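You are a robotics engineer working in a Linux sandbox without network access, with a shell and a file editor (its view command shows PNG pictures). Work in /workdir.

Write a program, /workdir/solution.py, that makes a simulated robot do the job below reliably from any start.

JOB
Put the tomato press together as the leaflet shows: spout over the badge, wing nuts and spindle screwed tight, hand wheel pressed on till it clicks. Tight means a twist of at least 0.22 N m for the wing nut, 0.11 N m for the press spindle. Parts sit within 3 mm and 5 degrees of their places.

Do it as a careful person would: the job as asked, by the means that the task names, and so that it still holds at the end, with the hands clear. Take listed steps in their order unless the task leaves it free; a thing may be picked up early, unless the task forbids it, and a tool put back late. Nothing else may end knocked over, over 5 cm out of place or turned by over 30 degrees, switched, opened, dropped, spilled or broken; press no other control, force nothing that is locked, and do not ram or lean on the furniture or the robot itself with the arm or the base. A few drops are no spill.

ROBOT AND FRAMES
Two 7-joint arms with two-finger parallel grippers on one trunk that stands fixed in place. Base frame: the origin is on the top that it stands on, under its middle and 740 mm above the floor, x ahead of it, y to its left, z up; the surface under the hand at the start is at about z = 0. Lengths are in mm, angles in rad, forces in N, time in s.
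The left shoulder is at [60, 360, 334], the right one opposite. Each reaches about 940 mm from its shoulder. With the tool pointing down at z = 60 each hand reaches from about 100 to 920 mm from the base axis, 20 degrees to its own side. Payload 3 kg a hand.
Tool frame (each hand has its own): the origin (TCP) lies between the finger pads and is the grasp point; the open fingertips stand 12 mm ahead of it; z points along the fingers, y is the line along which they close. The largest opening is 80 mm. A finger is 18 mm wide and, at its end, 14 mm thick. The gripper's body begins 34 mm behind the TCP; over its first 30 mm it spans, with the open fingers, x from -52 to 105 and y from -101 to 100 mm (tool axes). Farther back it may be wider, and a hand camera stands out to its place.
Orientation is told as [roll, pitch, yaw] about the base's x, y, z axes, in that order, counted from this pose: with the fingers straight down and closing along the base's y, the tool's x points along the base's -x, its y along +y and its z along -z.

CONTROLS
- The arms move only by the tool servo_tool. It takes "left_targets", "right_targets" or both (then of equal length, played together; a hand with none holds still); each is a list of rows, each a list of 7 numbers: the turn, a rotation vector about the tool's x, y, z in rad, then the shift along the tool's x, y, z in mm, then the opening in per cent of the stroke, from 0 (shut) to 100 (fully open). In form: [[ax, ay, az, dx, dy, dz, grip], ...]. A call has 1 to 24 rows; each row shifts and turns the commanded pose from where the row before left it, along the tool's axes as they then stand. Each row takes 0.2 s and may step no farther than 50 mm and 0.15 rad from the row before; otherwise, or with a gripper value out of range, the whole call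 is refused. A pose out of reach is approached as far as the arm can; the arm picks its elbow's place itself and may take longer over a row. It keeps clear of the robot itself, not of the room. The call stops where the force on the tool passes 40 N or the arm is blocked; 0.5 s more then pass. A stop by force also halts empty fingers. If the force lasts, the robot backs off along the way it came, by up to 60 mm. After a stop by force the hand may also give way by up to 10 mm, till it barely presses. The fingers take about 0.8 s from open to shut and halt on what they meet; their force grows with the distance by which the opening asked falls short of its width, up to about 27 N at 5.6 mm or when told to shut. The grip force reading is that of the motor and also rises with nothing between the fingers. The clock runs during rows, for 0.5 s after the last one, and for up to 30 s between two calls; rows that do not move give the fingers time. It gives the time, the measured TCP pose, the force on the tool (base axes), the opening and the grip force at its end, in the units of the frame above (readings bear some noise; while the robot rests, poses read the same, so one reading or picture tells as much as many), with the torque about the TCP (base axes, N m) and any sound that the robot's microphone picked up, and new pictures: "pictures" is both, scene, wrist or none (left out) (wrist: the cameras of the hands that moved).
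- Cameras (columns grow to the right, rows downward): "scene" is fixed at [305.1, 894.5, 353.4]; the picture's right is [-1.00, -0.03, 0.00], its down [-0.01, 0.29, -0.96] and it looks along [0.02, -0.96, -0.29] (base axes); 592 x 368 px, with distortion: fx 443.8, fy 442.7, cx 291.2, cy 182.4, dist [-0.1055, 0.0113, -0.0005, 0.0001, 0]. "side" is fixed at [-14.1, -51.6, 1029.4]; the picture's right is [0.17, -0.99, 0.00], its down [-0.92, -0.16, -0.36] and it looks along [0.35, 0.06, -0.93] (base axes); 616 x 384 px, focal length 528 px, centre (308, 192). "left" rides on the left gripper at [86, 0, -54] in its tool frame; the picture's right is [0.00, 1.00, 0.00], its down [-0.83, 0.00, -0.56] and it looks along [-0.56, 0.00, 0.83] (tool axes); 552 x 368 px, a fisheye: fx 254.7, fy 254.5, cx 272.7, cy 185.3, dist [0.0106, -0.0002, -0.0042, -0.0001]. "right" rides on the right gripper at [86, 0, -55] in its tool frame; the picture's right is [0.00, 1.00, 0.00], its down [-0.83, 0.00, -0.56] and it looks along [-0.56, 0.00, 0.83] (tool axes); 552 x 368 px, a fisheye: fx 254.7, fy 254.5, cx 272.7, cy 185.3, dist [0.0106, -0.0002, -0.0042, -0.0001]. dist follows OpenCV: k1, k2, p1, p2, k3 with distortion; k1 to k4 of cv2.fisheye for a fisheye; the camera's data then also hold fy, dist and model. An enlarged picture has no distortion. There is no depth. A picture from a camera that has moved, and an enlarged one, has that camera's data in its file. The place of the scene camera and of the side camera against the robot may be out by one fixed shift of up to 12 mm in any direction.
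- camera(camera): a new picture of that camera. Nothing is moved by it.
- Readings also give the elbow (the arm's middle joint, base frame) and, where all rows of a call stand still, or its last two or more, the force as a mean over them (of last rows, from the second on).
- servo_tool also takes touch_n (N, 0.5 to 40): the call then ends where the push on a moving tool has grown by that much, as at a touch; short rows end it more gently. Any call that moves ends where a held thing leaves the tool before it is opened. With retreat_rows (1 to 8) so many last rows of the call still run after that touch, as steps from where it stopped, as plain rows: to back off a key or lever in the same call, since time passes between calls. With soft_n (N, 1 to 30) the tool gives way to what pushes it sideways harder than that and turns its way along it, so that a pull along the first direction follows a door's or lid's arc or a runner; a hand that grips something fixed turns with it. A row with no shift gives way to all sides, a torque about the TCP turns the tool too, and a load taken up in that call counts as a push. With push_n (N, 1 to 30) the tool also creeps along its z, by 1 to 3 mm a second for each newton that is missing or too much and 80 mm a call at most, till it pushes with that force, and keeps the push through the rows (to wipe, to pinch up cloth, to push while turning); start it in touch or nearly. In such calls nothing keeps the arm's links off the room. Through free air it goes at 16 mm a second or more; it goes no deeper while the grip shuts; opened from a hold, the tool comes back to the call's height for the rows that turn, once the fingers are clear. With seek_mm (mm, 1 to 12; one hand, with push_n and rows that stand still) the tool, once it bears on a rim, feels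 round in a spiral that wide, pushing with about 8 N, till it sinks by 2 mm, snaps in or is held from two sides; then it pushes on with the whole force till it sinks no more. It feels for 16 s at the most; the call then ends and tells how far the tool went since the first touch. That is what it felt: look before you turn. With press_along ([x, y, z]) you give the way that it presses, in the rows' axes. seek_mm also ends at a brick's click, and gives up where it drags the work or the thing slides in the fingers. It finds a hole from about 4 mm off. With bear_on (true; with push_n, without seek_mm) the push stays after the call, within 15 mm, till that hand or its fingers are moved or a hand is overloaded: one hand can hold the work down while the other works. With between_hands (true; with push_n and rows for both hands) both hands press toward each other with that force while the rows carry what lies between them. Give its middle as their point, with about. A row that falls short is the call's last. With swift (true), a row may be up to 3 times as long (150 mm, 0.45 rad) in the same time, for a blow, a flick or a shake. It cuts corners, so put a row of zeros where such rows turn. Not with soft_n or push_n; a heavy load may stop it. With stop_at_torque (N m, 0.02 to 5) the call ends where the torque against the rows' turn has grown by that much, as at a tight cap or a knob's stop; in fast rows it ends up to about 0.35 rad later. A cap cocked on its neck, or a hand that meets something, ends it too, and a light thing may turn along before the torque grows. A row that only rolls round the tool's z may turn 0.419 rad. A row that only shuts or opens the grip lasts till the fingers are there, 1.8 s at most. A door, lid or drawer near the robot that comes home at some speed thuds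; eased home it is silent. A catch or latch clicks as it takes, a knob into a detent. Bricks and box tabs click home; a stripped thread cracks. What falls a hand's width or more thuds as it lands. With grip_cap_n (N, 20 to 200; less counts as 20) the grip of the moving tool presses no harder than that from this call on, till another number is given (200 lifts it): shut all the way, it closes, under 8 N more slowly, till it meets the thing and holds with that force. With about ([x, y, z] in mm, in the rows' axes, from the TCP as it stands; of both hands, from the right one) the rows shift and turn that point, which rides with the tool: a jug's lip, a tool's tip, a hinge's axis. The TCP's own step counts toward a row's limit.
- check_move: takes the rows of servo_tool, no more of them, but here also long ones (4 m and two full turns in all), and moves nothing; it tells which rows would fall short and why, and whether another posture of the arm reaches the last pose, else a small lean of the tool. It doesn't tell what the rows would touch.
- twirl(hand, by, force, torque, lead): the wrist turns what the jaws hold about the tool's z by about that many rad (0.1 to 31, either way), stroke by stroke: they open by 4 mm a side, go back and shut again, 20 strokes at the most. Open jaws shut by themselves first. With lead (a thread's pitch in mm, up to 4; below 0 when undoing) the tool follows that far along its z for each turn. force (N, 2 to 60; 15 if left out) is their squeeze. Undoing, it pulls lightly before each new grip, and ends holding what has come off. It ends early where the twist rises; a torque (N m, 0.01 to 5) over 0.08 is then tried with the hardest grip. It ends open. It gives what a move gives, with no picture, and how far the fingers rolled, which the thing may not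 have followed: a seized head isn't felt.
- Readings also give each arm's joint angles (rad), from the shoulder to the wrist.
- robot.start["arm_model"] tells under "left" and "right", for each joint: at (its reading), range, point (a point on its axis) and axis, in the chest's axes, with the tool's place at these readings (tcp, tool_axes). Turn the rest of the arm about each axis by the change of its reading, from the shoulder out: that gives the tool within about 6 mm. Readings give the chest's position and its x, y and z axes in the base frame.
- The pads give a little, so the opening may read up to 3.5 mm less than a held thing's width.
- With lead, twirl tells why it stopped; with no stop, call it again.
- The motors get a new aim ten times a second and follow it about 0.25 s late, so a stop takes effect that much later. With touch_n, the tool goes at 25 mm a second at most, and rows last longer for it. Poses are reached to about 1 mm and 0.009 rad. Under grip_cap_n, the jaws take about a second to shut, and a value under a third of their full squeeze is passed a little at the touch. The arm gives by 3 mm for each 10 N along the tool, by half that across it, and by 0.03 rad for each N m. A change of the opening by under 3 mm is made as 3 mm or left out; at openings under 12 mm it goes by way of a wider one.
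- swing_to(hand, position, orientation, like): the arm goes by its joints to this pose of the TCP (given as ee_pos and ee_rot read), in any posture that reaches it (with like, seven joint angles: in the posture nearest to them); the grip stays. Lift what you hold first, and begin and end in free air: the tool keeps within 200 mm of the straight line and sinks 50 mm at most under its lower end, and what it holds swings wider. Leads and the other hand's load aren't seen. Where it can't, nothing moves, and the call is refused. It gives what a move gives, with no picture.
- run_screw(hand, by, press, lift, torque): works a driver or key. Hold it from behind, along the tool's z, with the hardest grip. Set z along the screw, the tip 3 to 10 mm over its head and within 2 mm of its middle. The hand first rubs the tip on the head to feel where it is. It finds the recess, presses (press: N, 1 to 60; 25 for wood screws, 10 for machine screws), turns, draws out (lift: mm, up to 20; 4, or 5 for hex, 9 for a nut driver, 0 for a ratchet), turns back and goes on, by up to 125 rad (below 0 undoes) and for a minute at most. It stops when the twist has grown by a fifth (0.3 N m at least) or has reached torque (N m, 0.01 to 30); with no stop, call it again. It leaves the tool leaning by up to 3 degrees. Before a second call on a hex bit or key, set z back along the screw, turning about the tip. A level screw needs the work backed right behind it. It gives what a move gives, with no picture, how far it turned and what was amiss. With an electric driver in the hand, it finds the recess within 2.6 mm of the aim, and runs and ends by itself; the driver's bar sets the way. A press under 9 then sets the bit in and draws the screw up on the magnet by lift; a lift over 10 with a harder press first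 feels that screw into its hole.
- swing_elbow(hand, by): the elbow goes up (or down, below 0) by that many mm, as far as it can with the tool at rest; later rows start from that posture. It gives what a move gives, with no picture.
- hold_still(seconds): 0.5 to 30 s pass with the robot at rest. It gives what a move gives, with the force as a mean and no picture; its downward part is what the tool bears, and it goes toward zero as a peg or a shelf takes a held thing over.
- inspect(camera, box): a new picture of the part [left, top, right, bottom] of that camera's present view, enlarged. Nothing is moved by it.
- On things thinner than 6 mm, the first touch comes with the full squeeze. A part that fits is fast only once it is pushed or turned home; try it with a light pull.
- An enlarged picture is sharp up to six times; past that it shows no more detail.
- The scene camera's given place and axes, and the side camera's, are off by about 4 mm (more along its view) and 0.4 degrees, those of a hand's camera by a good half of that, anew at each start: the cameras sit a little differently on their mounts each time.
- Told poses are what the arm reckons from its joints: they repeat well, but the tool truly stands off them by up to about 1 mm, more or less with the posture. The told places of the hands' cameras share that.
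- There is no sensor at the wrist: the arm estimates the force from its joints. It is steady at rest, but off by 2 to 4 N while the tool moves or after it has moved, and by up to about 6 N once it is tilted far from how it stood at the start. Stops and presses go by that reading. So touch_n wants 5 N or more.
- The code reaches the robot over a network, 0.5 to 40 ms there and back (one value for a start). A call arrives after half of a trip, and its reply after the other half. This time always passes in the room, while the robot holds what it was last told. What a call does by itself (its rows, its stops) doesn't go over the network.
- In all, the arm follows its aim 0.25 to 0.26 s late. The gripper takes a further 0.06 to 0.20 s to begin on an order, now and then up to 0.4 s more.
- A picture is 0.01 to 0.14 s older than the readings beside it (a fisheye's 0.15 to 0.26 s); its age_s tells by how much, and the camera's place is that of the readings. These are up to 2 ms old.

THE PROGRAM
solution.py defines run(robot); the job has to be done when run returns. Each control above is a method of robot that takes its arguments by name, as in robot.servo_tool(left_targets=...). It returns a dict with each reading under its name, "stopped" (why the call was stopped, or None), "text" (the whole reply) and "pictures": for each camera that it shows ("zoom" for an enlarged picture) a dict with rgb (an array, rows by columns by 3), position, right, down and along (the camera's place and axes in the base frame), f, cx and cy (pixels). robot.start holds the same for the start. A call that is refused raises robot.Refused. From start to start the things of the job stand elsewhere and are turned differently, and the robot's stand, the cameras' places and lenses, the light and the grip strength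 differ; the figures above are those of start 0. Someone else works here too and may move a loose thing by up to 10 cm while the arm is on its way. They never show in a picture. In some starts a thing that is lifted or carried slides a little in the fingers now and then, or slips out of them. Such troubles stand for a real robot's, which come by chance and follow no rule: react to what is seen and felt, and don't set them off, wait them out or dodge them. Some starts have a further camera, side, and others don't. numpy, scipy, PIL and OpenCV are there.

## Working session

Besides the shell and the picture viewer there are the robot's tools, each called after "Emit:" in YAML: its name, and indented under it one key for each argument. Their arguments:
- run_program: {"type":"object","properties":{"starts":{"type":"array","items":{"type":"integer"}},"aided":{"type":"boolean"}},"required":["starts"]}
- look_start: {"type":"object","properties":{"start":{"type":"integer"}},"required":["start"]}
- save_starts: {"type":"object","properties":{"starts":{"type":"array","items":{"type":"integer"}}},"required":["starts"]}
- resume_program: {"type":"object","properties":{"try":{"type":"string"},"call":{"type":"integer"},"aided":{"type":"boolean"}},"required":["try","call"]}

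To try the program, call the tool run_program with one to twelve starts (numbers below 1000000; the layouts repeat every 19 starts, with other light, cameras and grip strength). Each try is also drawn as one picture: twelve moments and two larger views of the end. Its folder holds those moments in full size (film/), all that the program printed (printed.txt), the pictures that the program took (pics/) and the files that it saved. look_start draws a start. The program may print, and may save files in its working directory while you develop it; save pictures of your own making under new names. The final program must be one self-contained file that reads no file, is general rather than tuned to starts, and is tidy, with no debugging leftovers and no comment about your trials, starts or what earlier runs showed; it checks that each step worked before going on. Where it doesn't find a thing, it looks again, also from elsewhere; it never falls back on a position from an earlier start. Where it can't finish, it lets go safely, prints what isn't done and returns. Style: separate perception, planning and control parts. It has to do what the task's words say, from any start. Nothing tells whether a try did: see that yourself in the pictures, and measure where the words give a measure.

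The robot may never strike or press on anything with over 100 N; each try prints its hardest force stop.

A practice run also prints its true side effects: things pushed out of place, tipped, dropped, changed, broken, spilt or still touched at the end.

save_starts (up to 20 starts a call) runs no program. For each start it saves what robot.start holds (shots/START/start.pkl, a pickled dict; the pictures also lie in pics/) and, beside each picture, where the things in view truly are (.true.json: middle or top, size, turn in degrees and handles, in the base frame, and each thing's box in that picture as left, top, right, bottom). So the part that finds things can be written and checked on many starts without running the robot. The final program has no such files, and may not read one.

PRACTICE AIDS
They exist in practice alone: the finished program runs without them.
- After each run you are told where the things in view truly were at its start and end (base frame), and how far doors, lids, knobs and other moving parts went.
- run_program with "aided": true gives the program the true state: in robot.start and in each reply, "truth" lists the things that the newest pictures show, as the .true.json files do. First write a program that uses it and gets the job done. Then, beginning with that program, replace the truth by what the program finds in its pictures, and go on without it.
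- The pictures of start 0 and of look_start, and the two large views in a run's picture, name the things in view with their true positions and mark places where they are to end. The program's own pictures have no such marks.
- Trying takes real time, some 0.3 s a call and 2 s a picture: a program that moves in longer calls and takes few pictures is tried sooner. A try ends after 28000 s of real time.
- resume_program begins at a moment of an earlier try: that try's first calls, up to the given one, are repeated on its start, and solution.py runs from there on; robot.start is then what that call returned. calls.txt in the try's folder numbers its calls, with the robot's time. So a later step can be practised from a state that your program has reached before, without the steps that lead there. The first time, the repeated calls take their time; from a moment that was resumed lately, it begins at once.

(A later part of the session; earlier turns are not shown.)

```bash
cd /workdir && cat src/a_*.py src/b_*.py src/c_*.py
```

```text
import copy
import functools
import itertools
import math
from typing import NamedTuple

import cv2
import numpy as np
from scipy.spatial.transform import Rotation


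# ======================================================================================
# Geometry: rigid transforms (4 x 4 matrices, mm) and simple solids
# ======================================================================================

UP = np.array([0.0, 0.0, 1.0])


def shift(x=0.0, y=0.0, z=0.0):
    pose = np.eye(4)
    pose[:3, 3] = x, y, z
    return pose


def turn(vector):
    pose = np.eye(4)
    pose[:3, :3] = cv2.Rodrigues(np.asarray(vector, float))[0]
    return pose


def rot_x(angle):
    return turn([angle, 0.0, 0.0])


def rot_y(angle):
    return turn([0.0, angle, 0.0])


def rot_z(angle):
    return turn([0.0, 0.0, angle])


def inverse(pose):
    result = np.eye(4)
    result[:3, :3] = pose[:3, :3].T
    result[:3, 3] = -pose[:3, :3].T @ pose[:3, 3]
    return result


def apply(pose, points):
    return np.asarray(points, float) @ pose[:3, :3].T + pose[:3, 3]


def moved(pose, offset):
    """The pose shifted along the base axes."""
    return shift(*offset) @ pose


def placed(pose, position):
    """The same orientation at another position."""
    return moved(pose, np.asarray(position, float) - pose[:3, 3])


def unit(vectors):
    vectors = np.asarray(vectors, float)
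    return vectors / np.maximum(np.linalg.norm(vectors, axis=-1, keepdims=True), 1e-9)


def rotation_vector(pose):
    return Rotation.from_matrix(pose[:3, :3]).as_rotvec()


def turn_between(start, end):
    """The shortest turn that takes one direction into another."""
    axis = np.cross(start, end)
    if np.linalg.norm(axis) < 1e-9:
        return np.eye(4) if np.dot(start, end) > 0 else rot_x(math.pi)
    return turn(unit(axis) * math.atan2(np.linalg.norm(axis), np.dot(start, end)))


def tilt_of(pose):
    return math.acos(np.clip(pose[2, 2], -1.0, 1.0))


def yaw_of(pose):
    return math.atan2(pose[1, 0], pose[0, 0])


def wrap(angle, period=2 * math.pi):
    return (angle + period / 2) % period - period / 2


def angle_between(first, second):
    """The turn from one pose to another."""
    return np.linalg.norm(rotation_vector(inverse(first) @ second))


def distance_between(first, second):
    return np.linalg.norm(first[:3, 3] - second[:3, 3])


def circle_of(count):
    return np.arange(count) * 2 * math.pi / count


def spaced(start, end, step):
    """Points from start to end, both included, at most one step apart."""
    length = np.linalg.norm(np.subtract(end, start))
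    return np.linspace(start, end, int(math.ceil(length / step)) + 1)


def blend(start, end, share):
    """The pose that lies a share of the straight way from start to end."""
    part_turn = turn(rotation_vector(inverse(start) @ end) * share)
    return placed(start @ part_turn, start[:3, 3] + share * (end[:3, 3] - start[:3, 3]))


class Round:
    """A solid of revolution about z. Its outer and inner profiles list (radius, height), going up."""

    def __init__(self, outer, inner=(), frame=None):
        self.outer, self.inner = np.array(outer, float), np.array(inner, float).reshape(-1, 2)
        self.frame = np.eye(4) if frame is None else frame

    def contains(self, points, inset):
        r, z = np.hypot(points[..., 0], points[..., 1]), points[..., 2]
        inside = r < np.interp(z, self.outer[:, 1], self.outer[:, 0], left=-np.inf, right=-np.inf) - inset
        if len(self.inner):
            inside &= r > np.interp(z, self.inner[:, 1], self.inner[:, 0], left=-np.inf, right=-np.inf) + inset
        return inside

    def surface(self, step):
        low, high = self.outer[[0, -1], 1]
        ends = [(np.interp(z, self.inner[:, 1], self.inner[:, 0], left=0, right=0) if len(self.inner) else 0, z)
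                for z in (low, high)]
        profile = [ends[0], *self.outer, ends[1]]
        points = []
        for r, z in np.concatenate([spaced(a, b, step)[:-1] for a, b in zip(profile, profile[1:])] + [ends[1:]]):
            angles = circle_of(max(1, int(math.ceil(2 * math.pi * r / step))))
            points.append(np.c_[r * np.cos(angles), r * np.sin(angles), np.full(len(angles), z)])
        return np.concatenate(points)

    def edges(self, eye, step):
        """Points and tangents of the rims and of the outlines as seen from the eye."""
        points, tangents = [], []
        for r, z in np.r_[self.outer, self.inner]:
            angles = circle_of(max(8, int(2 * math.pi * r / step)))
            c, s, zero = np.cos(angles), np.sin(angles), np.zeros(len(angles))
            points.append(np.c_[r * c, r * s, zero + z])
            tangents.append(np.c_[-s, c, zero])
        reach = math.hypot(eye[0], eye[1])
        for (r0, z0), (r1, z1) in zip(self.outer, self.outer[1:]):
            level_radius = r0 + (r1 - r0) * (eye[2] - z0) / max(z1 - z0, 1e-6)
            for side in (-1, 1) if reach > abs(level_radius) and z1 - z0 > step else ():
                angle = math.atan2(eye[1], eye[0]) + side * math.acos(level_radius / reach)
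                line = spaced(*[[r * math.cos(angle), r * math.sin(angle), z] for r, z in ((r0, z0), (r1, z1))], step)
                points.append((line[1:] + line[:-1]) / 2)
                tangents.append(np.tile(unit(line[1] - line[0]), (len(line) - 1, 1)))
        return np.concatenate(points), np.concatenate(tangents)


def cylinder(radius, low, high, bore=0.0, frame=None):
    return Round([(radius, low), (radius, high)], [(bore, low), (bore, high)] if bore else (), frame)


class Prism:
    """A convex polygon (counter-clockwise) drawn out along z."""

    def __init__(self, outline, low, high, frame=None):
        self.outline, self.low, self.high = np.array(outline, float), low, high
        self.frame = np.eye(4) if frame is None else frame
        self.sides = list(zip(self.outline, np.roll(self.outline, -1, axis=0)))
        self.normals = unit([[b[1] - a[1], a[0] - b[0]] for a, b in self.sides])
        self.offsets = (self.normals * self.outline).sum(1)

    def contains(self, points, inset):
        z = points[..., 2]
        within = (points[..., :2] @ self.normals.T < self.offsets - inset).all(-1)
        return within & (z > self.low + inset) & (z < self.high - inset)

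    def surface(self, step):
        border = np.concatenate([spaced(a, b, step)[:-1] for a, b in self.sides])
        points = [np.c_[border, np.full(len(border), z)] for z in spaced(self.low, self.high, step)]
        axes = [spaced(a, b, step) for a, b in zip(self.outline.min(0), self.outline.max(0))]
        grid = np.stack(np.meshgrid(*axes), -1).reshape(-1, 2)
        grid = grid[(grid @ self.normals.T < self.offsets - 0.1).all(-1)]
        points += [np.c_[grid, np.full(len(grid), z)] for z in (self.low, self.high)]
        return np.concatenate(points)

    def edges(self, eye, step):
        lines = [([*a, z], [*b, z]) for a, b in self.sides for z in (self.low, self.high)]
        lines += [([*a, self.low], [*a, self.high]) for a in self.outline]
        points, tangents = [], []
        for a, b in lines:
            line = spaced(a, b, step)
            points.append((line[1:] + line[:-1]) / 2)
            tangents.append(np.tile(unit(line[1] - line[0]), (len(line) - 1, 1)))
        return np.concatenate(points), np.concatenate(tangents)


def box(x0, x1, y0, y1, low, high, frame=None):
    return Prism([(x0, y0), (x1, y0), (x1, y1), (x0, y1)], low, high, frame)


def profile_xz(outline, half_width):
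    """A prism whose outline is given in the x-z plane."""
    return Prism(outline, -half_width, half_width, rot_x(math.pi / 2))


class Shape:
    """A union of solids."""

    def __init__(self, *solids):
        self.solids = solids
        self._surfaces = {}
        points = self.surface(6.0)
        self.low, self.high = points.min(0), points.max(0)
        self.middle = (self.low + self.high) / 2
        self.reach = np.linalg.norm(points - self.middle, axis=1).max()

    def surface(self, step):
        if step not in self._surfaces:
            self._surfaces[step] = np.concatenate([apply(s.frame, s.surface(step)) for s in self.solids])
        return self._surfaces[step]

    def contains(self, points, inset=0.0):
        near = ((points > self.low - 1) & (points < self.high + 1)).all(-1)
        chosen = points[near]
        inside = np.zeros(len(chosen), bool)
        for solid in self.solids:
            inside |= solid.contains(apply(inverse(solid.frame), chosen), inset)
        near[near] = inside
        return near

    def edges(self, eye, step):
        points, tangents = [], []
        for solid in self.solids:
            p, t = solid.edges(apply(inverse(solid.frame), eye), step)
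            points.append(apply(solid.frame, p))
            tangents.append(t @ solid.frame[:3, :3].T)
        return np.concatenate(points), np.concatenate(tangents)


def joined(pieces):
    """One shape out of several, each at its pose."""
    solids = []
    for shape, pose in pieces:
        for solid in map(copy.copy, shape.solids):
            solid.frame = pose @ solid.frame
            solids.append(solid)
    return Shape(*solids)


# ======================================================================================
# The parts of the press. Each has its origin at the middle of its underside, z up.
# ======================================================================================

COLUMN_X = 82.0
BOARD_TOP, BASE_TOP, WASHER_PEG_TOP = 8.0, 18.0, 16.0
TUBE, SLEEVE_PEGS, WASHER_PEGS = shift(20, -12), (shift(20, 100), shift(20, 45)), (shift(-70, 105), shift(-70, 55))
WING = [(6.5, 3), (14, 4.7), (20.6, 12), (20.3, 17.5), (18, 20.5), (13, 20.4), (6.5, 10.5)]

SPOUT = cylinder(5, 59, 84, frame=shift(z=9) @ rot_x(math.pi / 2))
BADGE = box(-36, 36, -70, -67, 3, 15)
SPINDLE_TUBE = cylinder(9.4, BOARD_TOP, 42, bore=6.8, frame=TUBE)

SHAPES = {
    "base": Shape(
        box(-99, 99, -67, 67, 1, 17), BADGE,
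        *[Round([(3.85, 17), (4, 153.6), (2.9, 156)], frame=shift(x)) for x in (-COLUMN_X, COLUMN_X)],
        *[Round([(5.3, 18), (5.3, 22), (2, 28)], frame=shift(x, y)) for x in (-46.7, 46.7) for y in (-46.7, 46.7)]),
    "basin": Shape(
        Round([(60, 0), (60, 26)], [(57.5, 4), (57.5, 26)]), Round([(5, 4), (5, 12.7), (3.7, 14)]), SPOUT),
    "disc": Shape(
        Round([(43.5, 0.3), (43.5, 7), (11.8, 7), (11.8, 22)], [(6, 0), (6, 22)]),
        Round([(41.4, 8)], [(39.2, 8)])),
    "drum": Shape(cylinder(48, 0, 66, bore=45.3)),
    "plate": Shape(Round([(43.5, 0), (43.5, 6), (11.9, 6), (11.9, 56), (4, 56), (4, 62.8), (2.8, 64)])),
    "button": Shape(Round([(12, 0.2), (12, 8.8), (12, 13), (11, 14)], [(5.3, 0), (4.7, 0.8), (4.7, 9)])),
    "sleeve": Shape(Round([(10, 0), (10, 110)], [(5.6, 0), (4.5, 1), (4.5, 109), (5.6, 110)])),
    "crossbar": Shape(box(-100, 100, -16, 16, 0, 16), Round([(13.9, 16), (13.9, 24)], [(6.6, 16), (6.6, 23), (7.6, 24)]),
                      *[Round([(4.8, 16)], frame=shift(x)) for x in (-COLUMN_X, COLUMN_X)]),
    "washer": Shape(cylinder(10.9, 0, 3, bore=5)),
    "nut": Shape(Round([(8, 0.3), (8, 10.8)], [(5.2, 0), (4.3, 0.9), (4.3, 10.1), (5.2, 11)]),
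                 *[Prism(WING, -2, 2, rot_z(a) @ rot_x(math.pi / 2)) for a in (0, math.pi)]),
    "spindle": Shape(Round([(3.8, 0), (6, 2.4), (6, 32), (11.8, 32), (11.8, 53.6), (5, 54), (5, 64), (4.2, 65)])),
    "wheel": Shape(Round([(12.7, 0), (12.7, 15.2), (28, 15.2), (28, 25.1)], [(5.2, 0), (5.2, 10)])),
    "drying board": Shape(box(-138, 138, -148, 148, 0, BOARD_TOP)),
    "peg board": Shape(
        box(-119, 119, -129, 129, 0, BOARD_TOP), SPINDLE_TUBE,
        *[cylinder(3.5, BOARD_TOP, 40, frame=peg) for peg in SLEEVE_PEGS],
        *[Round([(7, BOARD_TOP), (7, WASHER_PEG_TOP), (3.1, WASHER_PEG_TOP), (3.1, 20)], frame=peg) for peg in WASHER_PEGS]),
    "leaflet": Shape(Prism([(-97, 0), (97, 0), (97, 268), (48, 268)], -210, 210, rot_x(math.pi / 2))),
}


class Body:
    """A part at a pose."""

    def __init__(self, kind, pose):
        self.kind, self.shape, self.pose = kind, SHAPES[kind], pose
        self.seat = np.eye(4)    # its pose on the base, once it is built in

    @property
    def middle(self):
        return apply(self.pose, self.shape.middle)

    def surface(self, step):
        return apply(self.pose, self.shape.surface(step))

    def covers(self, points, inset=0.0):
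        """Which points lie over or under the body, if it stands upright."""
        local = apply(inverse(self.pose), points)[..., :2]
        return ((local > self.shape.low[:2] + inset) & (local < self.shape.high[:2] - inset)).all(-1)


class Fit(NamedTuple):
    """How a part goes onto another one."""

    kind: str
    mate: str
    seat: tuple      # its place in the mate's frame
    entry: float     # how far above its seat it first meets anything
    fixing: str = "rests"
    drop: float = 0.0    # how far above its seat it may be let go


COLUMNS = (COLUMN_X, -COLUMN_X)
LEAFLET_STEPS = [
    Fit("basin", "base", (0, 0, 18), 8),
    Fit("disc", "basin", (0, 0, 4), 10),
    Fit("drum", "disc", (0, 0, 0), 7),
    Fit("plate", "drum", (0, 0, 22), 44),
    Fit("button", "plate", (0, 0, 56), 8, drop=4),
    *[Fit("sleeve", "base", (x, 0, 18), 138, drop=8) for x in COLUMNS],
    Fit("crossbar", "base", (0, 0, 128), 28),
    *[Fit("washer", "base", (x, 0, 144), 12, drop=5) for x in COLUMNS],
    *[Fit("nut", "base", (x, 0, 147), 9, "screwed") for x in COLUMNS],
    Fit("spindle", "crossbar", (0, 0, -8), 32, "screwed"),
    Fit("wheel", "spindle", (0, 0, 54), 11, "pressed"),
]


def look_alikes(kind, pose, count=24):
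    """The poses at which a part of this kind fills the same space."""
    if kind in ("base", "basin"):
        return [pose]
    if kind in ("crossbar", "nut"):
        return [pose, pose @ rot_z(math.pi)]
    poses = [pose]
    if kind in ("sleeve", "washer", "drum") and pose[2, 2] < 0.5:
        poses.append(pose @ shift(z=SHAPES[kind].high[2]) @ rot_x(math.pi))
    if tilt_of(pose) > 0.1:
        poses = [p @ rot_z(math.atan2(p[2, 1], p[2, 0])) for p in poses]
    return [p @ rot_z(a) for p in poses for a in circle_of(count)]


def nearest_alike(kind, pose, reference):
    return max(look_alikes(kind, pose, 180), key=lambda alike: (alike[:3, :3] * reference[:3, :3]).sum())


# ======================================================================================
# Robot model: arm kinematics and the space that arm and hand take up
# ======================================================================================

SIDES = ("left", "right")
TOOL_DOWN = np.diag([-1.0, 1.0, -1.0, 1.0])
FULL_GAP = 80.0
FINGER_TIP = 12.0
CAMERA_MOUNT = shift(86.0, 0.0, -54.0) @ rot_y(-0.5986) @ rot_z(math.pi / 2)

HAND = Shape(
    profile_xz([(-21, -34), (-32, -100), (32, -100), (21, -34)], 104),
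    box(-36, 36, -104, 104, -150, -100),
    box(-52, -25, -25, 25, -98, -56),
    cylinder(47, -150, -100),
    box(-16, 16, -16, 16, -30, 1, CAMERA_MOUNT),
    profile_xz([(28, -104), (90, -76), (84, -64), (28, -88)], 7),
)
FINGER = Shape(
    box(-9, 9, 0, 14, -8, FINGER_TIP),
    Prism([(2, -8), (15, -34), (27, -34), (14, -8)], -10.5, 10.5,
          np.array([[0.0, 0, 1, 0], [1, 0, 0, 0], [0, 1, 0, 0], [0, 0, 0, 1]])),
)
PALM = box(-24, 24, -70, 70, -36, -32).surface(5.0)


def finger_frames(gap):
    return [shift(y=gap / 2), rot_z(math.pi) @ shift(y=gap / 2)]


def pose_from_reading(position, angles):
    pose = shift(*position)
    pose[:3, :3] = Rotation.from_euler("xyz", angles).as_matrix()
    return pose @ TOOL_DOWN


def angles_of(pose):
    return Rotation.from_matrix((pose @ TOOL_DOWN)[:3, :3]).as_euler("xyz")


class Kinematics:
    """One seven-joint arm. Joint vectors are in the convention of the readings."""

    LINKS = [(0, 0, 0), (0, 0, -1), (0, 316, 1), (82.5, 0, 1), (-82.5, 384, -1), (0, 0, 1), (88, 0, 1)]
    TOOL_LENGTH = 207.0
    BALL_RADIUS = 62.0
    # Balls that cover the links: (frame, x, y, z); frame 7 is the tool's.
    BALLS = np.array([
        (1, 0, 0, -65), (1, 0, 0, 65), (1, 0, -80, 0), (1, 0, -160, 0),
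        (2, 0, 0, -80), (2, 40, 25, -35), (3, 0, 0, -52), (3, 0, 0, 52), (3, -45, 45, 25),
        (4, 0, 0, -270), (4, 0, 15, -200), (4, 0, 50, -130), (4, 0, 62, -60), (4, 0, 68, 0),
        (5, 0, 0, 0), (5, 88, 18, 0), (7, 0, 0, -150),
    ], float)
    HAND_BALLS = np.array([(0, y, z) for y in (-72, -25, 25, 72) for z in (-66, -115)]
                          + [(85, 0, -70), (0, -28, -12), (0, 28, -12)], float)
    HAND_BALL_RADIUS = 38.0

    def __init__(self, side, start):
        model = start["arm_model"][side]
        self.side = side
        self.shoulder = np.array(model["point"][0]) + start["chest position"]
        self.limits = np.array(model["range"])
        mirror = -1.0 if side == "left" else 1.0
        self.signs = np.array([mirror, 1, mirror, -1, mirror, -1, mirror])
        self.offsets = np.array([0, 0, 0, 0, 0, math.pi, mirror * math.pi / 4])
        self.stroke_start = self.limits[6].mean() - mirror * math.pi / 2
        self.shunned = []    # postures that the robot has refused
        self.owners = self.BALLS[:, 0].astype(int)
        self.centres = self.BALLS[:, 1:].copy()
        self.centres[np.isin(self.owners, (2, 4)), 1] *= mirror
        self.centres[self.owners == 3, 2] *= mirror
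        self.flange = shift(z=self.TOOL_LENGTH) @ rot_z(math.pi - mirror * math.pi / 4)

    def frames(self, joints):
        """The seven joint frames and the tool's, for n joint vectors: n x 8 x 4 x 4."""
        angles = np.atleast_2d(joints) * self.signs + self.offsets
        frame, frames = shift(*self.shoulder), []
        for (a, d, quarter), angle in zip(self.LINKS, angles.T):
            spin = np.tile(np.eye(4), (len(angle), 1, 1))
            spin[:, 0, 0] = spin[:, 1, 1] = np.cos(angle)
            spin[:, 1, 0], spin[:, 0, 1] = np.sin(angle), -np.sin(angle)
            frame = frame @ (shift(x=a) @ rot_x(quarter * math.pi / 2) @ shift(z=d)) @ spin
            frames.append(frame)
        return np.stack(frames + [frame @ self.flange], 1)

    def tool(self, joints):
        return self.frames(joints)[0, 7]

    def balls(self, frames):
        """Centres of the arm's balls and of the hand's."""
        owner = frames[:, self.owners]
        arm = np.einsum("nkij,kj->nki", owner[..., :3, :3], self.centres) + owner[..., :3, 3]
        hand = self.HAND_BALLS @ frames[:, 7, :3, :3].transpose(0, 2, 1) + frames[:, 7, None, :3, 3]
        return arm, hand

    def slack(self, joints):
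        """How far the joint nearest to its limit is from it."""
        return np.minimum(joints - self.limits[:, 0], self.limits[:, 1] - joints).min(-1)

    def postures(self, poses, samples=81):
        """All postures for the tool poses, sampled over the last joint: (pose index, joints)."""
        wrist_frames = np.asarray(poses) @ inverse(self.flange)
        index = np.repeat(np.arange(len(wrist_frames)), samples)
        q7 = np.tile(np.linspace(-2.8, 2.8, samples), len(wrist_frames))
        frame = wrist_frames[index]
        x6 = frame[:, :3, 0] * np.cos(q7)[:, None] - frame[:, :3, 1] * np.sin(q7)[:, None]
        y6 = -frame[:, :3, 2]
        span = frame[:, :3, 3] - 88 * x6 - self.shoulder
        a, b = 316 * 384 - 82.5 ** 2, -82.5 * 700
        with np.errstate(invalid="ignore"):
            cosine = ((span ** 2).sum(1) - 2 * 82.5 ** 2 - 316 ** 2 - 384 ** 2) / 2 / math.hypot(a, b)
            q4 = math.atan2(b, a) - np.arccos(cosine)
            c4, s4 = np.cos(q4)[:, None], np.sin(q4)[:, None]
            across, along = 82.5 * c4 + 316 * s4 - 82.5, 316 * c4 - 82.5 * s4 + 384
            u, v = (span * x6).sum(1), (span * y6).sum(1)
            spread = np.arccos(along[:, 0] / np.hypot(u, v))
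        found = []
        for branch in (-1, 1):
            q6 = (np.arctan2(u, v) + branch * spread) % (2 * math.pi)
            c6, s6 = np.cos(q6)[:, None], np.sin(q6)[:, None]
            z5, x5 = s6 * x6 + c6 * y6, c6 * x6 - s6 * y6
            x4 = (span - along * z5) / across
            q5 = np.arctan2((x4 * np.cross(x6, y6)).sum(1), (x4 * x5).sum(1))
            x3, z3 = c4 * x4 - s4 * z5, s4 * x4 + c4 * z5
            for lean in (-1, 1):
                q2 = lean * np.arccos(np.clip(z3[:, 2], -1, 1))
                q1 = np.arctan2(lean * z3[:, 1], lean * z3[:, 0])
                c1, s1 = np.cos(q1), np.sin(q1)
                q3 = np.arctan2(x3[:, 1] * c1 - x3[:, 0] * s1,
                                (x3[:, 0] * c1 + x3[:, 1] * s1) * np.cos(q2) - x3[:, 2] * np.sin(q2))
                found.append(np.stack([q1, q2, q3, q4, q5, q6, q7], 1))
        joints = (np.concatenate(found) - self.offsets) * self.signs
        valid = self.slack(joints) > 0.03
        return np.tile(index, 4)[valid], joints[valid]

    def follow(self, joints, pose):
        """The posture for the pose that is reached from the given one with least motion."""
        joints = np.array(joints, float)
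        for _ in range(12):
            frames = self.frames(joints)[0]
            tool = frames[7]
            error = np.r_[(pose[:3, 3] - tool[:3, 3]) / 300, rotation_vector(pose @ inverse(tool))]
            if np.abs(error).max() < 3e-4:
                return joints
            axes = frames[:7, :3, 2] * self.signs[:, None]
            jacobian = np.c_[np.cross(axes, tool[:3, 3] - frames[:7, :3, 3]) / 300, axes].T
            joints += jacobian.T @ np.linalg.solve(jacobian @ jacobian.T + 1e-4 * np.eye(6), error)
        return None
```

```bash
cd /workdir && cat src/d_*.py src/e_ascene.py
```

```text
# ======================================================================================
# Perception I: pictures, and fitting a part's edges to them
# ======================================================================================

def camera_pose(picture):
    axes = np.column_stack([picture["right"], picture["down"], picture["along"]])
    pose = shift(*picture["position"])
    pose[:3, :3] = Rotation.from_matrix(axes).as_matrix()
    return pose


def look_up(image, pixels):
    """Bilinear samples of an image; zero outside it."""
    flat = pixels.reshape(-1, 2).astype(np.float32)
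    padded = np.pad(flat, ((0, -len(flat) % 512 + 512), (0, 0))).reshape(-1, 512, 2)
    values = cv2.remap(image, padded, None, cv2.INTER_LINEAR)
    return values.reshape(-1, *image.shape[2:])[:len(flat)].reshape(*pixels.shape[:-1], *image.shape[2:])


class View:
    """A picture without distortion, with its camera and the things known to block its sight."""

    def __init__(self, rgb, pose, focal, centre, blockers=()):
        self.rgb, self.pose, self.focal, self.centre = rgb, pose, focal, np.array(centre, float)
        self.blockers = list(blockers)
        self.size = np.array(rgb.shape[1::-1])
        smooth = cv2.GaussianBlur(rgb.astype(np.float32), (0, 0), 1.0)
        gx, gy = (cv2.Sobel(smooth, cv2.CV_32F, *order, scale=1 / 8) for order in ((1, 0), (0, 1)))
        tensor = np.stack([(gx * gx).mean(2), (gx * gy).mean(2), (gy * gy).mean(2)], -1)
        grain = np.percentile(np.sqrt(tensor[::3, ::3, 0] + tensor[::3, ::3, 2]), 40)
        brightness = cv2.GaussianBlur(smooth.mean(2), (0, 0), 4.0)
        self.tensor = tensor / ((0.012 * brightness + 1.5 * grain + 0.05) ** 2)[..., None]
        self.chroma = -np.diff(np.log(smooth + 4), axis=2)    # red against green, green against blue
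        self.wood = np.zeros(2)                               # the chroma of the table in this camera

    @property
    def eye(self):
        return self.pose[:3, 3]

    def project(self, points):
        local = (points - self.eye) @ self.pose[:3, :3]
        return local[..., :2] / np.maximum(local[..., 2:], 1.0) * self.focal + self.centre

    def rays(self, pixels):
        flat = (np.asarray(pixels, float) - self.centre) / self.focal
        return unit(np.concatenate([flat, np.ones_like(flat[..., :1])], -1) @ self.pose[:3, :3].T)

    def shows(self, points, border=3):
        pixels = self.project(points)
        return ((pixels > border) & (pixels < self.size - 1 - border)).all(-1)

    def pixel_size(self, point):
        return np.linalg.norm(point - self.eye) / self.focal

    def edge_strength(self, pixels, direction):
        """0 to 1: how clearly an edge runs through each pixel in the given direction."""
        return directed_strength(look_up(self.tensor, pixels), direction[..., 0], direction[..., 1])

    def layers(self):
        """The strength of edges in eight directions."""
        return [(255 * directed_strength(self.tensor, math.cos(a), math.sin(a)) ** 2).astype(np.uint8)
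                for a in circle_of(8) / 2]

    def edge_maps(self, tolerance):
        """For each direction: how much an edge within the tolerance (in pixels) stands out against
        edges of other directions. Also gives the scale of the maps."""
        block, width = max(1, int(tolerance / 1.5)), 2 * int(round(0.8 * tolerance)) + 1
        grown = [cv2.dilate(layer, np.ones((width, width), np.uint8))[::block, ::block] for layer in self.layers]
        maps = np.array([cv2.GaussianBlur(g.astype(np.float32), (0, 0), 0.6 * tolerance / block) for g in grown])
        return (maps - 0.8 * maps.mean(0)) / 255, 1 / block

    def tint(self, name, points):
        """0 to 1: how clearly the picture has the named colour where the points show."""
        red, yellow = np.moveaxis(look_up(self.chroma, self.project(points)) - self.wood, -1, 0)
        excess = {"red": red - 0.12, "brass": yellow - 0.13 - np.abs(red + 0.03), "grey": np.minimum(-0.1 - red, -yellow)}
        return np.clip(excess[name] / 0.1, 0, 1)


def directed_strength(tensor, c, s):
    xx, xy, yy = np.moveaxis(tensor, -1, 0)
    along = np.maximum(xx * c * c + 2 * xy * c * s + yy * s * s, 0)
    excess = np.maximum(np.sqrt(np.maximum(xx + yy - along, 0)) - 1.5 * np.sqrt(along), 0)
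    return excess / (excess + 1.0)


def hidden_by(shape, pose, points, eye):
    """Which points the shape at this pose hides from the eye."""
    to_local = inverse(pose)
    points, eye = apply(to_local, points), apply(to_local, eye)
    directions = unit(eye - points)
    with np.errstate(divide="ignore", invalid="ignore"):
        bounds = (np.stack([shape.low - 0.5, shape.high + 0.5])[:, None] - points) / directions
    first = np.maximum(bounds.min(0).max(1), 0.8)
    last = np.minimum(bounds.max(0).min(1), np.linalg.norm(eye - points, axis=1))
    hidden = last > first
    if hidden.any():
        count = int(np.clip((last - first)[hidden].max() / 1.5, 6, 70))
        depths = first[hidden, None] + (last - first)[hidden, None] * np.linspace(0, 1, count) ** 1.4
        samples = points[hidden, None] + depths[..., None] * directions[hidden, None]
        hidden[hidden] = shape.contains(samples, 0.15).any(1)
    return hidden


def visible_edges(shape, pose, view, others=()):
    """Points and tangents, in the shape's frame, of the edges that the view should show."""
    field = view.pixel_size(apply(pose, shape.middle)) * view.size[0]
    step = float(np.clip(min(shape.reach / 16, field / 70), 1.0, 6.0))
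    points, tangents = shape.edges(apply(inverse(pose), view.eye), step)
    world = apply(pose, points)
    seen = view.shows(world)
    seen &= np.abs((unit(world - view.eye) * (tangents @ pose[:3, :3].T)).sum(1)) < 0.95
    for blocker, place in [(shape, pose), *view.blockers, *others]:
        seen[seen] = ~hidden_by(blocker, place, world[seen], view.eye)
    return points[seen], tangents[seen]


def match_edges(view, points, tangents, spread):
    """For each edge point: the normal across the line of sight, how far off the picture's edge
    lies along it (mm), and how sure that is."""
    normals = unit(np.cross(tangents, points - view.eye))
    pixel = view.pixel_size(points.mean(0))
    spread = max(spread, 1.2 * pixel)
    step = max(0.7 * pixel, spread / 8)
    offsets = np.arange(-int(2.5 * spread / step) - 1, int(2.5 * spread / step) + 2) * step
    direction = unit(view.project(points + 0.2 * tangents) - view.project(points))
    profile = view.edge_strength(view.project(points[:, None] + offsets[:, None] * normals[:, None]),
                                 direction[:, None])
    before, here, after = profile[:, :-2], profile[:, 1:-1], profile[:, 2:]
    peak = offsets[1:-1] + step * np.clip((after - before) / np.maximum(4 * here - 2 * before - 2 * after, 1e-6), -0.5, 0.5)
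    weight = ((here > before) & (here >= after)) * here ** 3 * np.exp(-0.5 * (peak / spread) ** 2)
    total = weight.sum(1)
    return normals, (weight * peak).sum(1) / (total + 1e-9), total / (total + 0.08)


def edge_equations(view, pose, edges, spread, pivot):
    """Normal equations for a small turn about the pivot and a shift that align the edges."""
    if len(edges[0]) < 4:
        return np.zeros((6, 6)), np.zeros(6)
    points = apply(pose, edges[0])
    normals, offsets, weights = match_edges(view, points, edges[1] @ pose[:3, :3].T, spread)
    rows = np.c_[np.cross(points - pivot, normals), normals]
    weights = weights / (0.3 * spread + view.pixel_size(pivot)) ** 2 / 4
    return (rows.T * weights) @ rows, (rows.T * weights) @ offsets


def nudged(pose, twist, pivot):
    return shift(*(pivot + twist[3:])) @ turn(twist[:3]) @ shift(*-pivot) @ pose


FREE = (0.5, 0.5, 0.5, 30.0, 30.0, 30.0)
LEVEL = (1e-4, 1e-4, 0.5, 30.0, 30.0, 30.0)


def fit_pose(shape, pose, views, spreads=(3.0, 1.5, 0.7, 0.35), doubt=FREE, others=(), about=None):
    """The pose near the given one at which the shape's edges lie on those of the pictures.
    doubt: how far the pose may be off, as turns and shifts (base axes) of a point of the shape."""
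    prior, total = np.diag(1 / np.square(doubt)), np.zeros(6)
    for spread in spreads:
        edges = [visible_edges(shape, pose, view, others) for view in views]
        for _ in range(5):
            pivot = apply(pose, shape.middle if about is None else about)
            matrix, vector = prior.copy(), -prior @ total
            for view, seen in zip(views, edges):
                a, b = edge_equations(view, pose, seen, spread, pivot)
                matrix, vector = matrix + a, vector + b
            twist = 1.3 * np.linalg.solve(matrix, vector)
            pose, total = nudged(pose, twist, pivot), total + twist
            if np.linalg.norm(twist[3:]) + shape.reach * np.linalg.norm(twist[:3]) < 0.04 * spread:
                break
    return pose


def confirmed_edges(shape, pose, views, others=(), tolerance=0.5):
    """0 to 1 for each of the shape's visible edge points: how well the pictures confirm it."""
    values = [np.zeros(0)]
    for view in views:
        points, tangents = visible_edges(shape, pose, view, others)
        if len(points) >= 4:
            values.append(match_edges(view, apply(pose, points), tangents @ pose[:3, :3].T, tolerance)[2])
    return np.concatenate(values)


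def edge_support(shape, pose, views, others=(), tolerance=0.5):
    """0 to 1: the share of the shape's visible edges that the pictures confirm."""
    values = confirmed_edges(shape, pose, views, others, tolerance)
    return float(values.sum() / (len(values) + 4))


NARROWING = (3.0, 1.5, 0.7, 0.35)


def best_fit(shape, pose, views, doubt, others=(), about=None, widest=3.0):
    """Like fit_pose, but a wide search is believed only where it does better than a narrow one.
    Also gives the share of the edges that the pictures confirm."""
    best = pose, -1.0
    for first in reversed(range(NARROWING.index(widest), len(NARROWING) - 1)):
        found = fit_pose(shape, pose, views, NARROWING[first:], doubt, others, about)
        support = edge_support(shape, found, views, others, 0.3)
        best = (found, support) if support > best[1] + 0.005 else best
    return best


def held_pose(shape, grip, view):
    """The pose of a held part in the tool's frame, from a picture in that frame, and how well it fits.
    If the part is not where it was, it may have slid or swung between the pads."""
    about = apply(inverse(grip), (0, 0, 4))
    best = best_fit(shape, grip, [view], (0.02, 0.05, 0.05, 1.0, 0.5, 1.0), about=about)
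    if best[1] < 0.6:
        starts = [shift(x, 0, z + 4) @ rot_y(pitch) @ shift(z=-4) @ grip
                  for x, z, pitch in itertools.product((-4, 0, 4), (-3, 0, 4), (-0.25, 0, 0.25))]
        poses = [fit_pose(shape, start, [view], doubt=(0.15, 0.2, 0.1, 3.0, 0.7, 3.0), about=about) for start in starts]
        other = max(((pose, edge_support(shape, pose, [view], (), 0.3)) for pose in poses), key=lambda fit: fit[1])
        best = other if other[1] > best[1] + 0.06 else best
    return best


# Straight edges of a finger pad, in the finger's frame.
PAD_EDGES = np.array([
    [(8.8, 2.5, -5.3), (8.8, 8.5, -5.3)], [(-8.8, 2.0, -5.3), (-8.8, 8.5, -5.3)],
    [(8.8, 9.39, -4.3), (8.8, 9.39, 7.0)], [(6.8, 8.24, -5.3), (-7.8, 8.24, -5.3)],
    [(7.1, 2.0, 11.18), (7.1, 9.0, 11.18)], [(-8.8, 0.0, -4.8), (-8.8, 0.0, -0.3)]])


def pad_edges(gap, side):
    points = np.linspace(PAD_EDGES[:, 0], PAD_EDGES[:, 1], 8, axis=1).reshape(-1, 3) + [0, gap / 2, 0]
    tangents = np.repeat(unit(PAD_EDGES[:, 1] - PAD_EDGES[:, 0]), 8, axis=0)
    return points * [1, side, 1], tangents * [1, side, 1]


def true_mount(shots):
    """Where the camera sits on the hand, from pictures of the pads: (view in the tool frame, pad edges).
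    Returns the correction to the told camera pose, and how well the pads fit."""
    told = shots[0][0].pose
    grid = np.stack(np.meshgrid(spaced(-7.5, 7.5, 0.3), spaced(-7.5, 7.5, 0.3), spaced(-12, 12, 1.0)), -1).reshape(-1, 3)
    offsets, score = grid @ told[:3, :3].T, 0.0
    for view, (points, tangents) in shots:
        direction = unit(view.project(points + tangents) - view.project(points))[::2]
        score = score + view.edge_strength(view.project(points[::2] + offsets[:, None]), direction).sum(1)
    pads, total = shift(*offsets[np.argmax(score)]), np.zeros(6)
    prior = np.diag([1 / 0.002 ** 2] * 3 + [0.0] * 3)
    for spread in np.repeat((0.4, 0.25, 0.15, 0.1), 6):
        matrix, vector = prior + 0.01 * np.eye(6), -prior @ total
        for view, edges in shots:
            a, b = edge_equations(view, pads, edges, spread, np.zeros(3))
            matrix, vector = matrix + 4 * a, vector + 4 * b
        twist = np.linalg.solve(matrix, vector)
        pads, total = nudged(pads, twist, np.zeros(3)), total + twist
    support = np.mean([match_edges(view, apply(pads, p), t, 0.1)[2].mean() for view, (p, t) in shots])
    return inverse(told) @ inverse(pads) @ told, support


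class Scene:
    """What is known about the table."""

    def __init__(self):
        self.loose, self.built, self.boards, self.others = [], [], [], []
        self.walls = (690.0, -530.0)

    def bodies(self, without=()):
        return [b for b in self.loose + self.built + self.boards + self.others if b not in without]

    def blockers(self, without=()):
        return [(b.shape, b.pose) for b in self.loose + self.built if b not in without]

    def part(self, kind):
        return next(b for b in self.built if b.kind == kind)

    def build(self, body):
        """From now on the body is a part of the press."""
        self.loose.remove(body)
        body.seat = inverse(self.built[0].pose) @ body.pose
        self.built.append(body)

    def press_shape(self):
        return joined((body.shape, body.seat) for body in self.built)

    def shift_press(self, change):
        for body in self.built:
            body.pose = change @ body.pose

    def flats(self):
        """The level tops on which things may lie: (body, height of its top)."""
        tops = {"base": BASE_TOP, "crossbar": 16.0, "drying board": BOARD_TOP, "peg board": BOARD_TOP}
        return [(b, b.pose[2, 3] + tops[b.kind]) for b in self.boards + self.built if b.kind in tops]

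    def ground(self, points, inset=0.0):
        """The height of the top that lies under each point."""
        heights = np.zeros(len(points))
        for body, top in self.flats():
            heights[body.covers(points, inset) & (points[:, 2] > top - 20)] = top
        for peg in self.pegs(WASHER_PEGS):
            heights[np.linalg.norm(points[:, :2] - peg[:2, 3], axis=1) < 7 - inset / 2] = WASHER_PEG_TOP
        return heights

    def clearance(self, body):
        """How far a body is above what it lies on."""
        points = body.surface(3.0)
        return (points[:, 2] - self.ground(points, 2.5)).min()

    def set_down(self, body):
        """Take out a small error in the height at which a loose body was seen."""
        clearance = self.clearance(body)
        if abs(clearance) < 6:
            body.pose = moved(body.pose, -clearance * UP)

    def resting_places(self, places):
        """Those of the places at which a thing could lie, each at the height of what it would lie on."""
        keep = (places[:, 0] < self.walls[0]) & (places[:, 1] > self.walls[1])
        places = places[keep]
        found = [places + self.ground(places + 20 * UP)[:, None] * UP]
        found += [places[body.covers(places)] + top * UP for body, top in self.flats() if top > 50]
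        for peg in self.pegs(WASHER_PEGS):
            found.append(places[np.linalg.norm(places[:, :2] - peg[:2, 3], axis=1) < 12] + WASHER_PEG_TOP * UP)
        return np.concatenate(found)

    def pegs(self, frames):
        return [board.pose @ frame for board in self.boards if board.kind == "peg board" for frame in frames]
```

```bash
cd /workdir && cat src/e_bsearch.py
```

```text
# ======================================================================================
# Perception II: finding things on the table
# ======================================================================================

class Look(NamedTuple):
    """How a kind of thing appears: its colour, and how it may lie (tilts about its x axis, in degrees)."""

    tint: str
    tilts: tuple = (0,)
    round: bool = True
    mark: Shape = None      # a small piece of it that tells how it is turned
    turns: int = 1          # in how many ways it looks the same apart from that


LOOKS = {
    "leaflet": Look("grey", round=False),
    "drying board": Look("grey", round=False),
    "peg board": Look("grey", round=False, mark=Shape(SPINDLE_TUBE), turns=2),
    "base": Look("red", round=False, mark=Shape(BADGE), turns=2),
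    "crossbar": Look("red", (0, 13, 26, 90), round=False),
    "basin": Look("grey", mark=Shape(SPOUT), turns=120),
    "drum": Look("grey", (0, 90)),
    "plate": Look("red", (0, 122)),
    "disc": Look("grey"),
    "wheel": Look("grey", (0, 22, 43, 180)),
    "sleeve": Look("grey", (0, 90)),
    "washer": Look("grey"),
    "spindle": Look("grey", (90, 78)),
    "button": Look("brass", (0, 30, 90, 180)),
    "nut": Look("brass", (0, 85, 125, 180), round=False),
}
SURE, PLAUSIBLE = 0.56, 0.36    # likenesses
TABLE_AREA = np.array([[90.0, -620.0], [680.0, 660.0]])


def grid_over(area, step):
    axes = [np.arange(low, high, step) for low, high in zip(*area)]
    return np.stack(np.meshgrid(*axes, [0.0], indexing="ij"), -1).reshape(-1, 3)


def wood_chroma(views):
    """The colour of the table top, which fills most of these pictures."""
    ground = grid_over([(100, -480), (520, 560)], 10.0)
    chroma = np.concatenate([look_up(view.chroma, view.project(ground[view.shows(ground)])) for view in views])
    return np.median(chroma[chroma[:, 0] > np.percentile(chroma[:, 0], 45)], axis=0)


def facing_points(shape, pose, view, others):
    """Points of the shape's surface that the view shows, apart from those on its outline."""
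    points = apply(pose, shape.surface(round(float(min(shape.reach / 7, 3 * np.ptp([shape.low, shape.high], axis=0).min())), 1)))
    points = points[view.shows(points)]
    points = points[hidden_by(shape, pose, points + 30 * unit(points - view.eye), view.eye)]
    for blocker in [*view.blockers, *others]:
        points = points[~hidden_by(*blocker, points, view.eye)]
    return points


def tint_share(tint, shape, pose, views, others=()):
    values = [view.tint(tint, facing_points(shape, pose, view, others)) for view in views]
    return np.concatenate(values + [[0.0]]).mean()


def turned_by_mark(body, views, others, farthest):
    """The body's pose, turned about its axis so that its mark (spout, badge or tube) is where it shows."""
    look = LOOKS[body.kind]

    def merit(pose):
        blockers = [(body.shape, pose), *others]
        if body.kind == "base":
            return tint_share("grey", look.mark, pose, views, blockers)
        return (confirmed_edges(look.mark, pose, views, blockers, 2.0 if look.turns == 2 else 1.0) - 0.3).sum()

    angles = sorted(wrap(circle_of(look.turns)), key=abs)
    return max((body.pose @ rot_z(a) for a in angles if abs(a) <= farthest), key=merit)


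def lying_poses(kind, tilt):
    """The poses in which a thing lies on the ground with this tilt, its middle over the origin."""
    shape = SHAPES[kind]
    pose = rot_x(math.radians(tilt)) @ shift(*-shape.middle)
    pose = moved(pose, -apply(pose, shape.surface(6.0))[:, 2].min() * UP)
    return [pose] if LOOKS[kind].round and tilt % 180 == 0 else [rot_z(yaw) @ pose for yaw in circle_of(32)]


def likely_places(kind, views, places):
    """Those of the places around which the pictures have the colour of this kind of thing."""
    size = np.sort(SHAPES[kind].high - SHAPES[kind].low)
    around = [(0, 0, 0)] + [(math.cos(a), math.sin(a), 0) for a in circle_of(6)]
    points = places[:, None] + (0.3 if size[1] > 80 else 0.2) * size[1] * np.array(around) + min(size[0] / 2, 12) * UP
    total, count = np.zeros(len(places)), np.zeros(len(places))
    for view in views:
        shown = view.shows(points[:, 0], 8)
        total[shown] += view.tint(LOOKS[kind].tint, points[shown]).mean(1)
        count[shown] += 1
    return places[(count > 1) & (total > (0.3 if size[1] < 80 else 0.45) * count)]


@functools.lru_cache(maxsize=None)
def outline_from(kind, direction, distance):
    """A few points, and their tangents, of the edges that are seen from a place in the thing's frame."""
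    shape = SHAPES[kind]
    eye = shape.middle + distance * unit(direction)
    points, tangents = shape.edges(eye, shape.reach / 6)
    seen = np.flatnonzero(~hidden_by(shape, np.eye(4), points, eye))
    seen = seen[::len(seen) // 90 + 1]
    return points[seen], tangents[seen]


def outline_scores(kind, pose, places, view, maps, scale):
    """How well a thing's edges, shifted to each place, meet those of the picture: (sums, counts)."""
    middle = places.mean(0)
    sight = apply(inverse(pose), view.eye - middle) - SHAPES[kind].middle
    points, tangents = outline_from(kind, tuple(np.round(4 * unit(sight))), 450.0)
    points, tangents = apply(pose, points), tangents @ pose[:3, :3].T
    direction = view.project(middle + points + 0.2 * tangents) - view.project(middle + points)
    layers = np.round(np.arctan2(direction[:, 1], direction[:, 0]) / (math.pi / 8)).astype(np.int32) % 8
    offsets, points = ((p @ view.pose[:3, :3]).T.astype(np.float32) for p in (places - view.eye, points))
    x, y, z = offsets[:, :, None] + points[:, None]
    zoom = np.float32(view.focal * scale) / np.maximum(z, 1)
    columns, rows = ((v * zoom + np.float32(c * scale + 0.5)).astype(np.int32) for v, c in zip((x, y), view.centre))
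    inside = (columns > 0) & (rows > 0) & (columns < maps.shape[2]) & (rows < maps.shape[1])
    values = maps.take((layers * maps.shape[1] + rows) * maps.shape[2] + columns, mode="clip")
    return (values * inside).sum(1), inside.sum(1) + 0.15 * len(layers)


def peaks_of(scores, places, apart):
    first = np.argmax(scores)
    far = np.flatnonzero(np.linalg.norm(places - places[first], axis=1) > apart)
    return [first, far[np.argmax(scores[far])]] if len(far) else [first]


class Match(NamedTuple):
    body: Body
    likeness: float     # 0 to 1: the share of its edges and colour that the pictures confirm
    merit: float        # for comparing it with other readings of the same pictures


class Search:
    """Looks for one kind of thing in a set of pictures."""

    def __init__(self, kind, views, scene, area=TABLE_AREA, carried=(), without=()):
        """carried: bodies that stand on the thing; without: bodies of the scene to leave out of account."""
        self.kind, self.shape, self.views, self.scene, self.area = kind, SHAPES[kind], views, scene, area
        self.tolerance = float(np.clip(self.shape.reach / 11, 1.5, 12.0))
        self.known = scene.bodies(without)
        self.blockers, self.maps = scene.blockers(without), {}
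        self.carried = [(body.shape, body.seat) for body in carried]

    def tiles(self):
        """The places that are worth trying, in groups that are seen from much the same direction."""
        places = grid_over(self.area, 1.4 * self.tolerance)
        if self.kind in GRASPS:
            places = self.scene.resting_places(places)
        for body in self.scene.others:
            places = places[~body.covers(places)]
        places = likely_places(self.kind, self.views, places)
        cells = places // max(120.0, 2 * self.shape.reach)
        tiles = np.unique(cells, axis=0, return_inverse=True)[1].ravel()
        return [places[tiles == k] for k in np.unique(tiles)]

    def rough_poses(self, tilt, count, near=()):
        """The likeliest poses with this tilt, anywhere or near the given points."""
        found = []
        for tile in self.tiles:
            if len(near):
                tile = tile[np.linalg.norm(tile[:, None, :2] - np.array(near)[:, :2], axis=-1).min(1) < 25]
            seeing = [view for view in self.views if view.shows(tile).sum() > 0.05 * len(tile)]
            for view in set(seeing) - set(self.maps):
                self.maps[view] = view.edge_maps(self.tolerance / view.pixel_size(tile[0]))
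            for pose in lying_poses(self.kind, tilt) if seeing else ():
                sums, counts = sum(np.array(outline_scores(self.kind, pose, tile, v, *self.maps[v])) for v in seeing)
                found += [(sums[k] / counts[k], moved(pose, tile[k])) for k in peaks_of(sums / counts, tile, self.shape.reach)]
        kept = []
        for _, pose in sorted(found, key=lambda item: -item[0]):
            rivals = [p for p in kept if np.linalg.norm(apply(p - pose, self.shape.middle)) < self.shape.reach]
            if len(kept) < count and len(rivals) < 2 and all(np.abs(p - pose)[:3, :3].max() > 0.6 for p in rivals):
                kept.append(pose)
        return kept

    def surroundings(self, pose):
        middle = apply(pose, self.shape.middle)
        return ([view for view in self.views if view.shows(middle, -0.6 * self.shape.reach / view.pixel_size(middle))],
                [b for b in self.blockers if np.linalg.norm(apply(b[1], b[0].middle) - middle) < 250]
                + [(shape, pose @ seat) for shape, seat in self.carried])

    def refined(self, pose, widest=None, level=None):
        """The best match near this pose. A thing that starts out level stays so."""
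        views, others = self.surroundings(pose)
        level = abs(pose[2, 2]) > 0.99999 if level is None else level
        doubt = (1e-4, 1e-4, 0.3, 20, 20, 1.5) if level else (0.25, 0.25, 0.3, 6, 6, 3)
        spreads = [s for s in (8.0, 4.0, 2.0) if s < (widest or 1.4 * self.tolerance)] + [1.0, 0.5]
        body = Body(self.kind, fit_pose(self.shape, pose, views, spreads, doubt, others))
        edges = confirmed_edges(self.shape, body.pose, views, others)
        colour = min(1.0, 0.2 + tint_share(LOOKS[self.kind].tint, self.shape, body.pose, views, others) / 0.8)
        likeness = colour * edges.sum() / (len(edges) + 8)
        points = body.surface(6.0)
        clearance = abs((points[:, 2] - self.scene.ground(points)).min())
        merit = likeness + 0.1 * math.log(1 + len(edges) / max(len(views), 1)) + 0.04 * level
        return Match(body, likeness, merit - (0 if level else 0.025 * np.clip(clearance - 1.5, 0, 4)))

    def polished(self, match, turn_doubt=math.pi):
        """The match, or a better one right beside it."""
        body = match.body
        if LOOKS[self.kind].mark:
            match = self.refined(turned_by_mark(body, *self.surroundings(body.pose), turn_doubt), 1.5)
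        starts = [moved(match.body.pose, 3 * np.array([math.cos(a), math.sin(a), 0])) for a in circle_of(4)]
        matches = [match] + [self.refined(pose, 1.5) for pose in starts]
        if self.kind in GRASPS:
            matches.append(self.refined(match.body.pose, 2.5, level=False))
        return max(matches, key=lambda m: m.merit)

    def distinct(self, matches):
        kept = []
        for match in sorted(matches, key=lambda m: -m.merit):
            if not any(overlap(match.body, other) for other in self.known + [m.body for m in kept]):
                kept.append(match)
        return kept

    def best(self, count, hints=()):
        """Up to so many bodies. If the hints are borne out, no other pose is tried."""
        matches = [self.refined(pose) for pose in hints]
        if sum(m.likeness > SURE for m in self.distinct(matches)) >= count:
            return [m.body for m in self.distinct(matches)[:count]]
        for tilt in LOOKS[self.kind].tilts:
            sure = [m.body.middle for m in self.distinct(matches) if m.likeness > SURE]
            poses = self.rough_poses(tilt, 2 * count + 1) if len(sure) < count else self.rough_poses(tilt, 2 * count, sure)
            matches += [self.refined(pose) for pose in poses]
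        matches = self.distinct(matches)
        matches[:count] = [self.polished(m) for m in matches[:count]]
        note(self.kind, [(round(m.likeness, 2), m.body.middle.round(), round(math.degrees(tilt_of(m.body.pose)))) for m in matches[:count + 1]])
        return [m.body for m in matches[:count] if m.likeness > PLAUSIBLE]

    def mark_shows(self, match):
        mark, pose = LOOKS[self.kind].mark, match.body.pose
        return not mark or edge_support(mark, pose, self.views, [(self.shape, pose), *self.blockers], 0.7) > 0.5

    def close_up(self, pose):
        """The best match in close views of a thing that should lie at this pose."""
        match = self.polished(max((self.refined(pose, widest) for widest in (1.5, 5.0)), key=lambda m: m.merit), 0.25)
        if match.likeness < 0.7 or not self.mark_shows(match):
            poses = [pose for tilt in LOOKS[self.kind].tilts for pose in self.rough_poses(tilt, 3)]
            match = self.polished(max([match] + [self.refined(pose) for pose in poses], key=lambda m: m.merit))
        return match if self.mark_shows(match) else match._replace(likeness=0.0)


def overlap(body, other):
    """Whether two bodies claim the same place."""
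    apart = np.linalg.norm(body.middle - other.middle)
    if "board" in body.kind:
        return other.shape.reach > 160 and other.covers(body.surface(12.0)).mean() > 0.1
    if body.kind == other.kind:
        return apart < 0.8 * np.sort(body.shape.high - body.shape.low)[1]
    return "board" not in other.kind and apart < body.shape.reach + other.shape.reach and \
        other.shape.contains(apply(inverse(other.pose), body.surface(6.0)), 1.0).mean() > 0.15


def table_edge(views, axis, distances, span):
    """Where the wood ends along a base axis: that of the distances at which it gives way to grey."""
    steps = []
    for view in views:
        points = np.zeros((len(distances), len(span), 3))
        points[..., axis], points[..., 1 - axis] = distances[:, None], span
        grey = np.where(view.shows(points), look_up(view.chroma, view.project(points))[..., 0], np.nan)
        steps.append(grey[:-6] - grey[6:])
    steps = np.concatenate(steps, 1)
    seen = np.isfinite(steps).sum(1)
    drop = np.clip(np.nan_to_num(steps), -0.2, 0.2).sum(1) / (seen + 20)
    note("edge", axis, distances[3 + np.argmax(drop)], drop.max())
    return distances[3 + np.argmax(drop)] if drop.max() > 0.03 else None


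def usual_poses(kind, scene):
    """Where parts of this kind are kept when they are on their pegs."""
    pegs = {"sleeve": (SLEEVE_PEGS, BOARD_TOP), "washer": (WASHER_PEGS, WASHER_PEG_TOP)}
    frames, height = pegs.get(kind, ((), 0))
    return [moved(peg, height * UP) for peg in scene.pegs(frames)]


def read_walls(scene, views):
    front = table_edge(views, 0, np.arange(620, 1000, 2.0), np.arange(-500, 600, 10.0))
    side = table_edge(views, 1, np.arange(-470, -900, -2.0), np.arange(100, 680, 10.0))
    scene.walls = (front - 3 if front else scene.walls[0], side + 3 if side else scene.walls[1])


def read_table(scene, views, wide_views, held=None):
    """Bring the scene up to date from pictures of the whole table. Returns whether they show the press."""
    before, scene.loose = [body for body in scene.loose if body is not held], []
    present = [body.kind for body in scene.built + [held] if body]
    if not scene.others:
        scene.others = Search("leaflet", views + wide_views, scene).best(1)
    boards, scene.boards = scene.boards, []
    for kind in ("drying board", "peg board"):
        known = [board for board in boards if board.kind == kind]
        scene.boards += Search(kind, views, scene).best(1, [board.pose for board in known]) or known
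    press, scene.built = scene.built, []
    found = Search("base", views, scene, carried=press[1:]).best(1, [base.pose for base in press[:1]])
    for body in scene.boards + found:
        body.pose = moved(body.pose, -body.pose[2, 3] * UP)
    scene.built = press or found
    if found:
        scene.shift_press(found[0].pose @ inverse(scene.built[0].pose))
    for kind in LOOKS:
        count = sum(fit.kind == kind for fit in LEAFLET_STEPS) - present.count(kind)
        if kind in GRASPS and count:
            hints = [body.pose for body in before if body.kind == kind] + usual_poses(kind, scene)
            scene.loose += Search(kind, views, scene).best(count, hints)
    for body in scene.loose:
        scene.set_down(body)
    scene.loose += [held] if held else []
    return bool(found)
```

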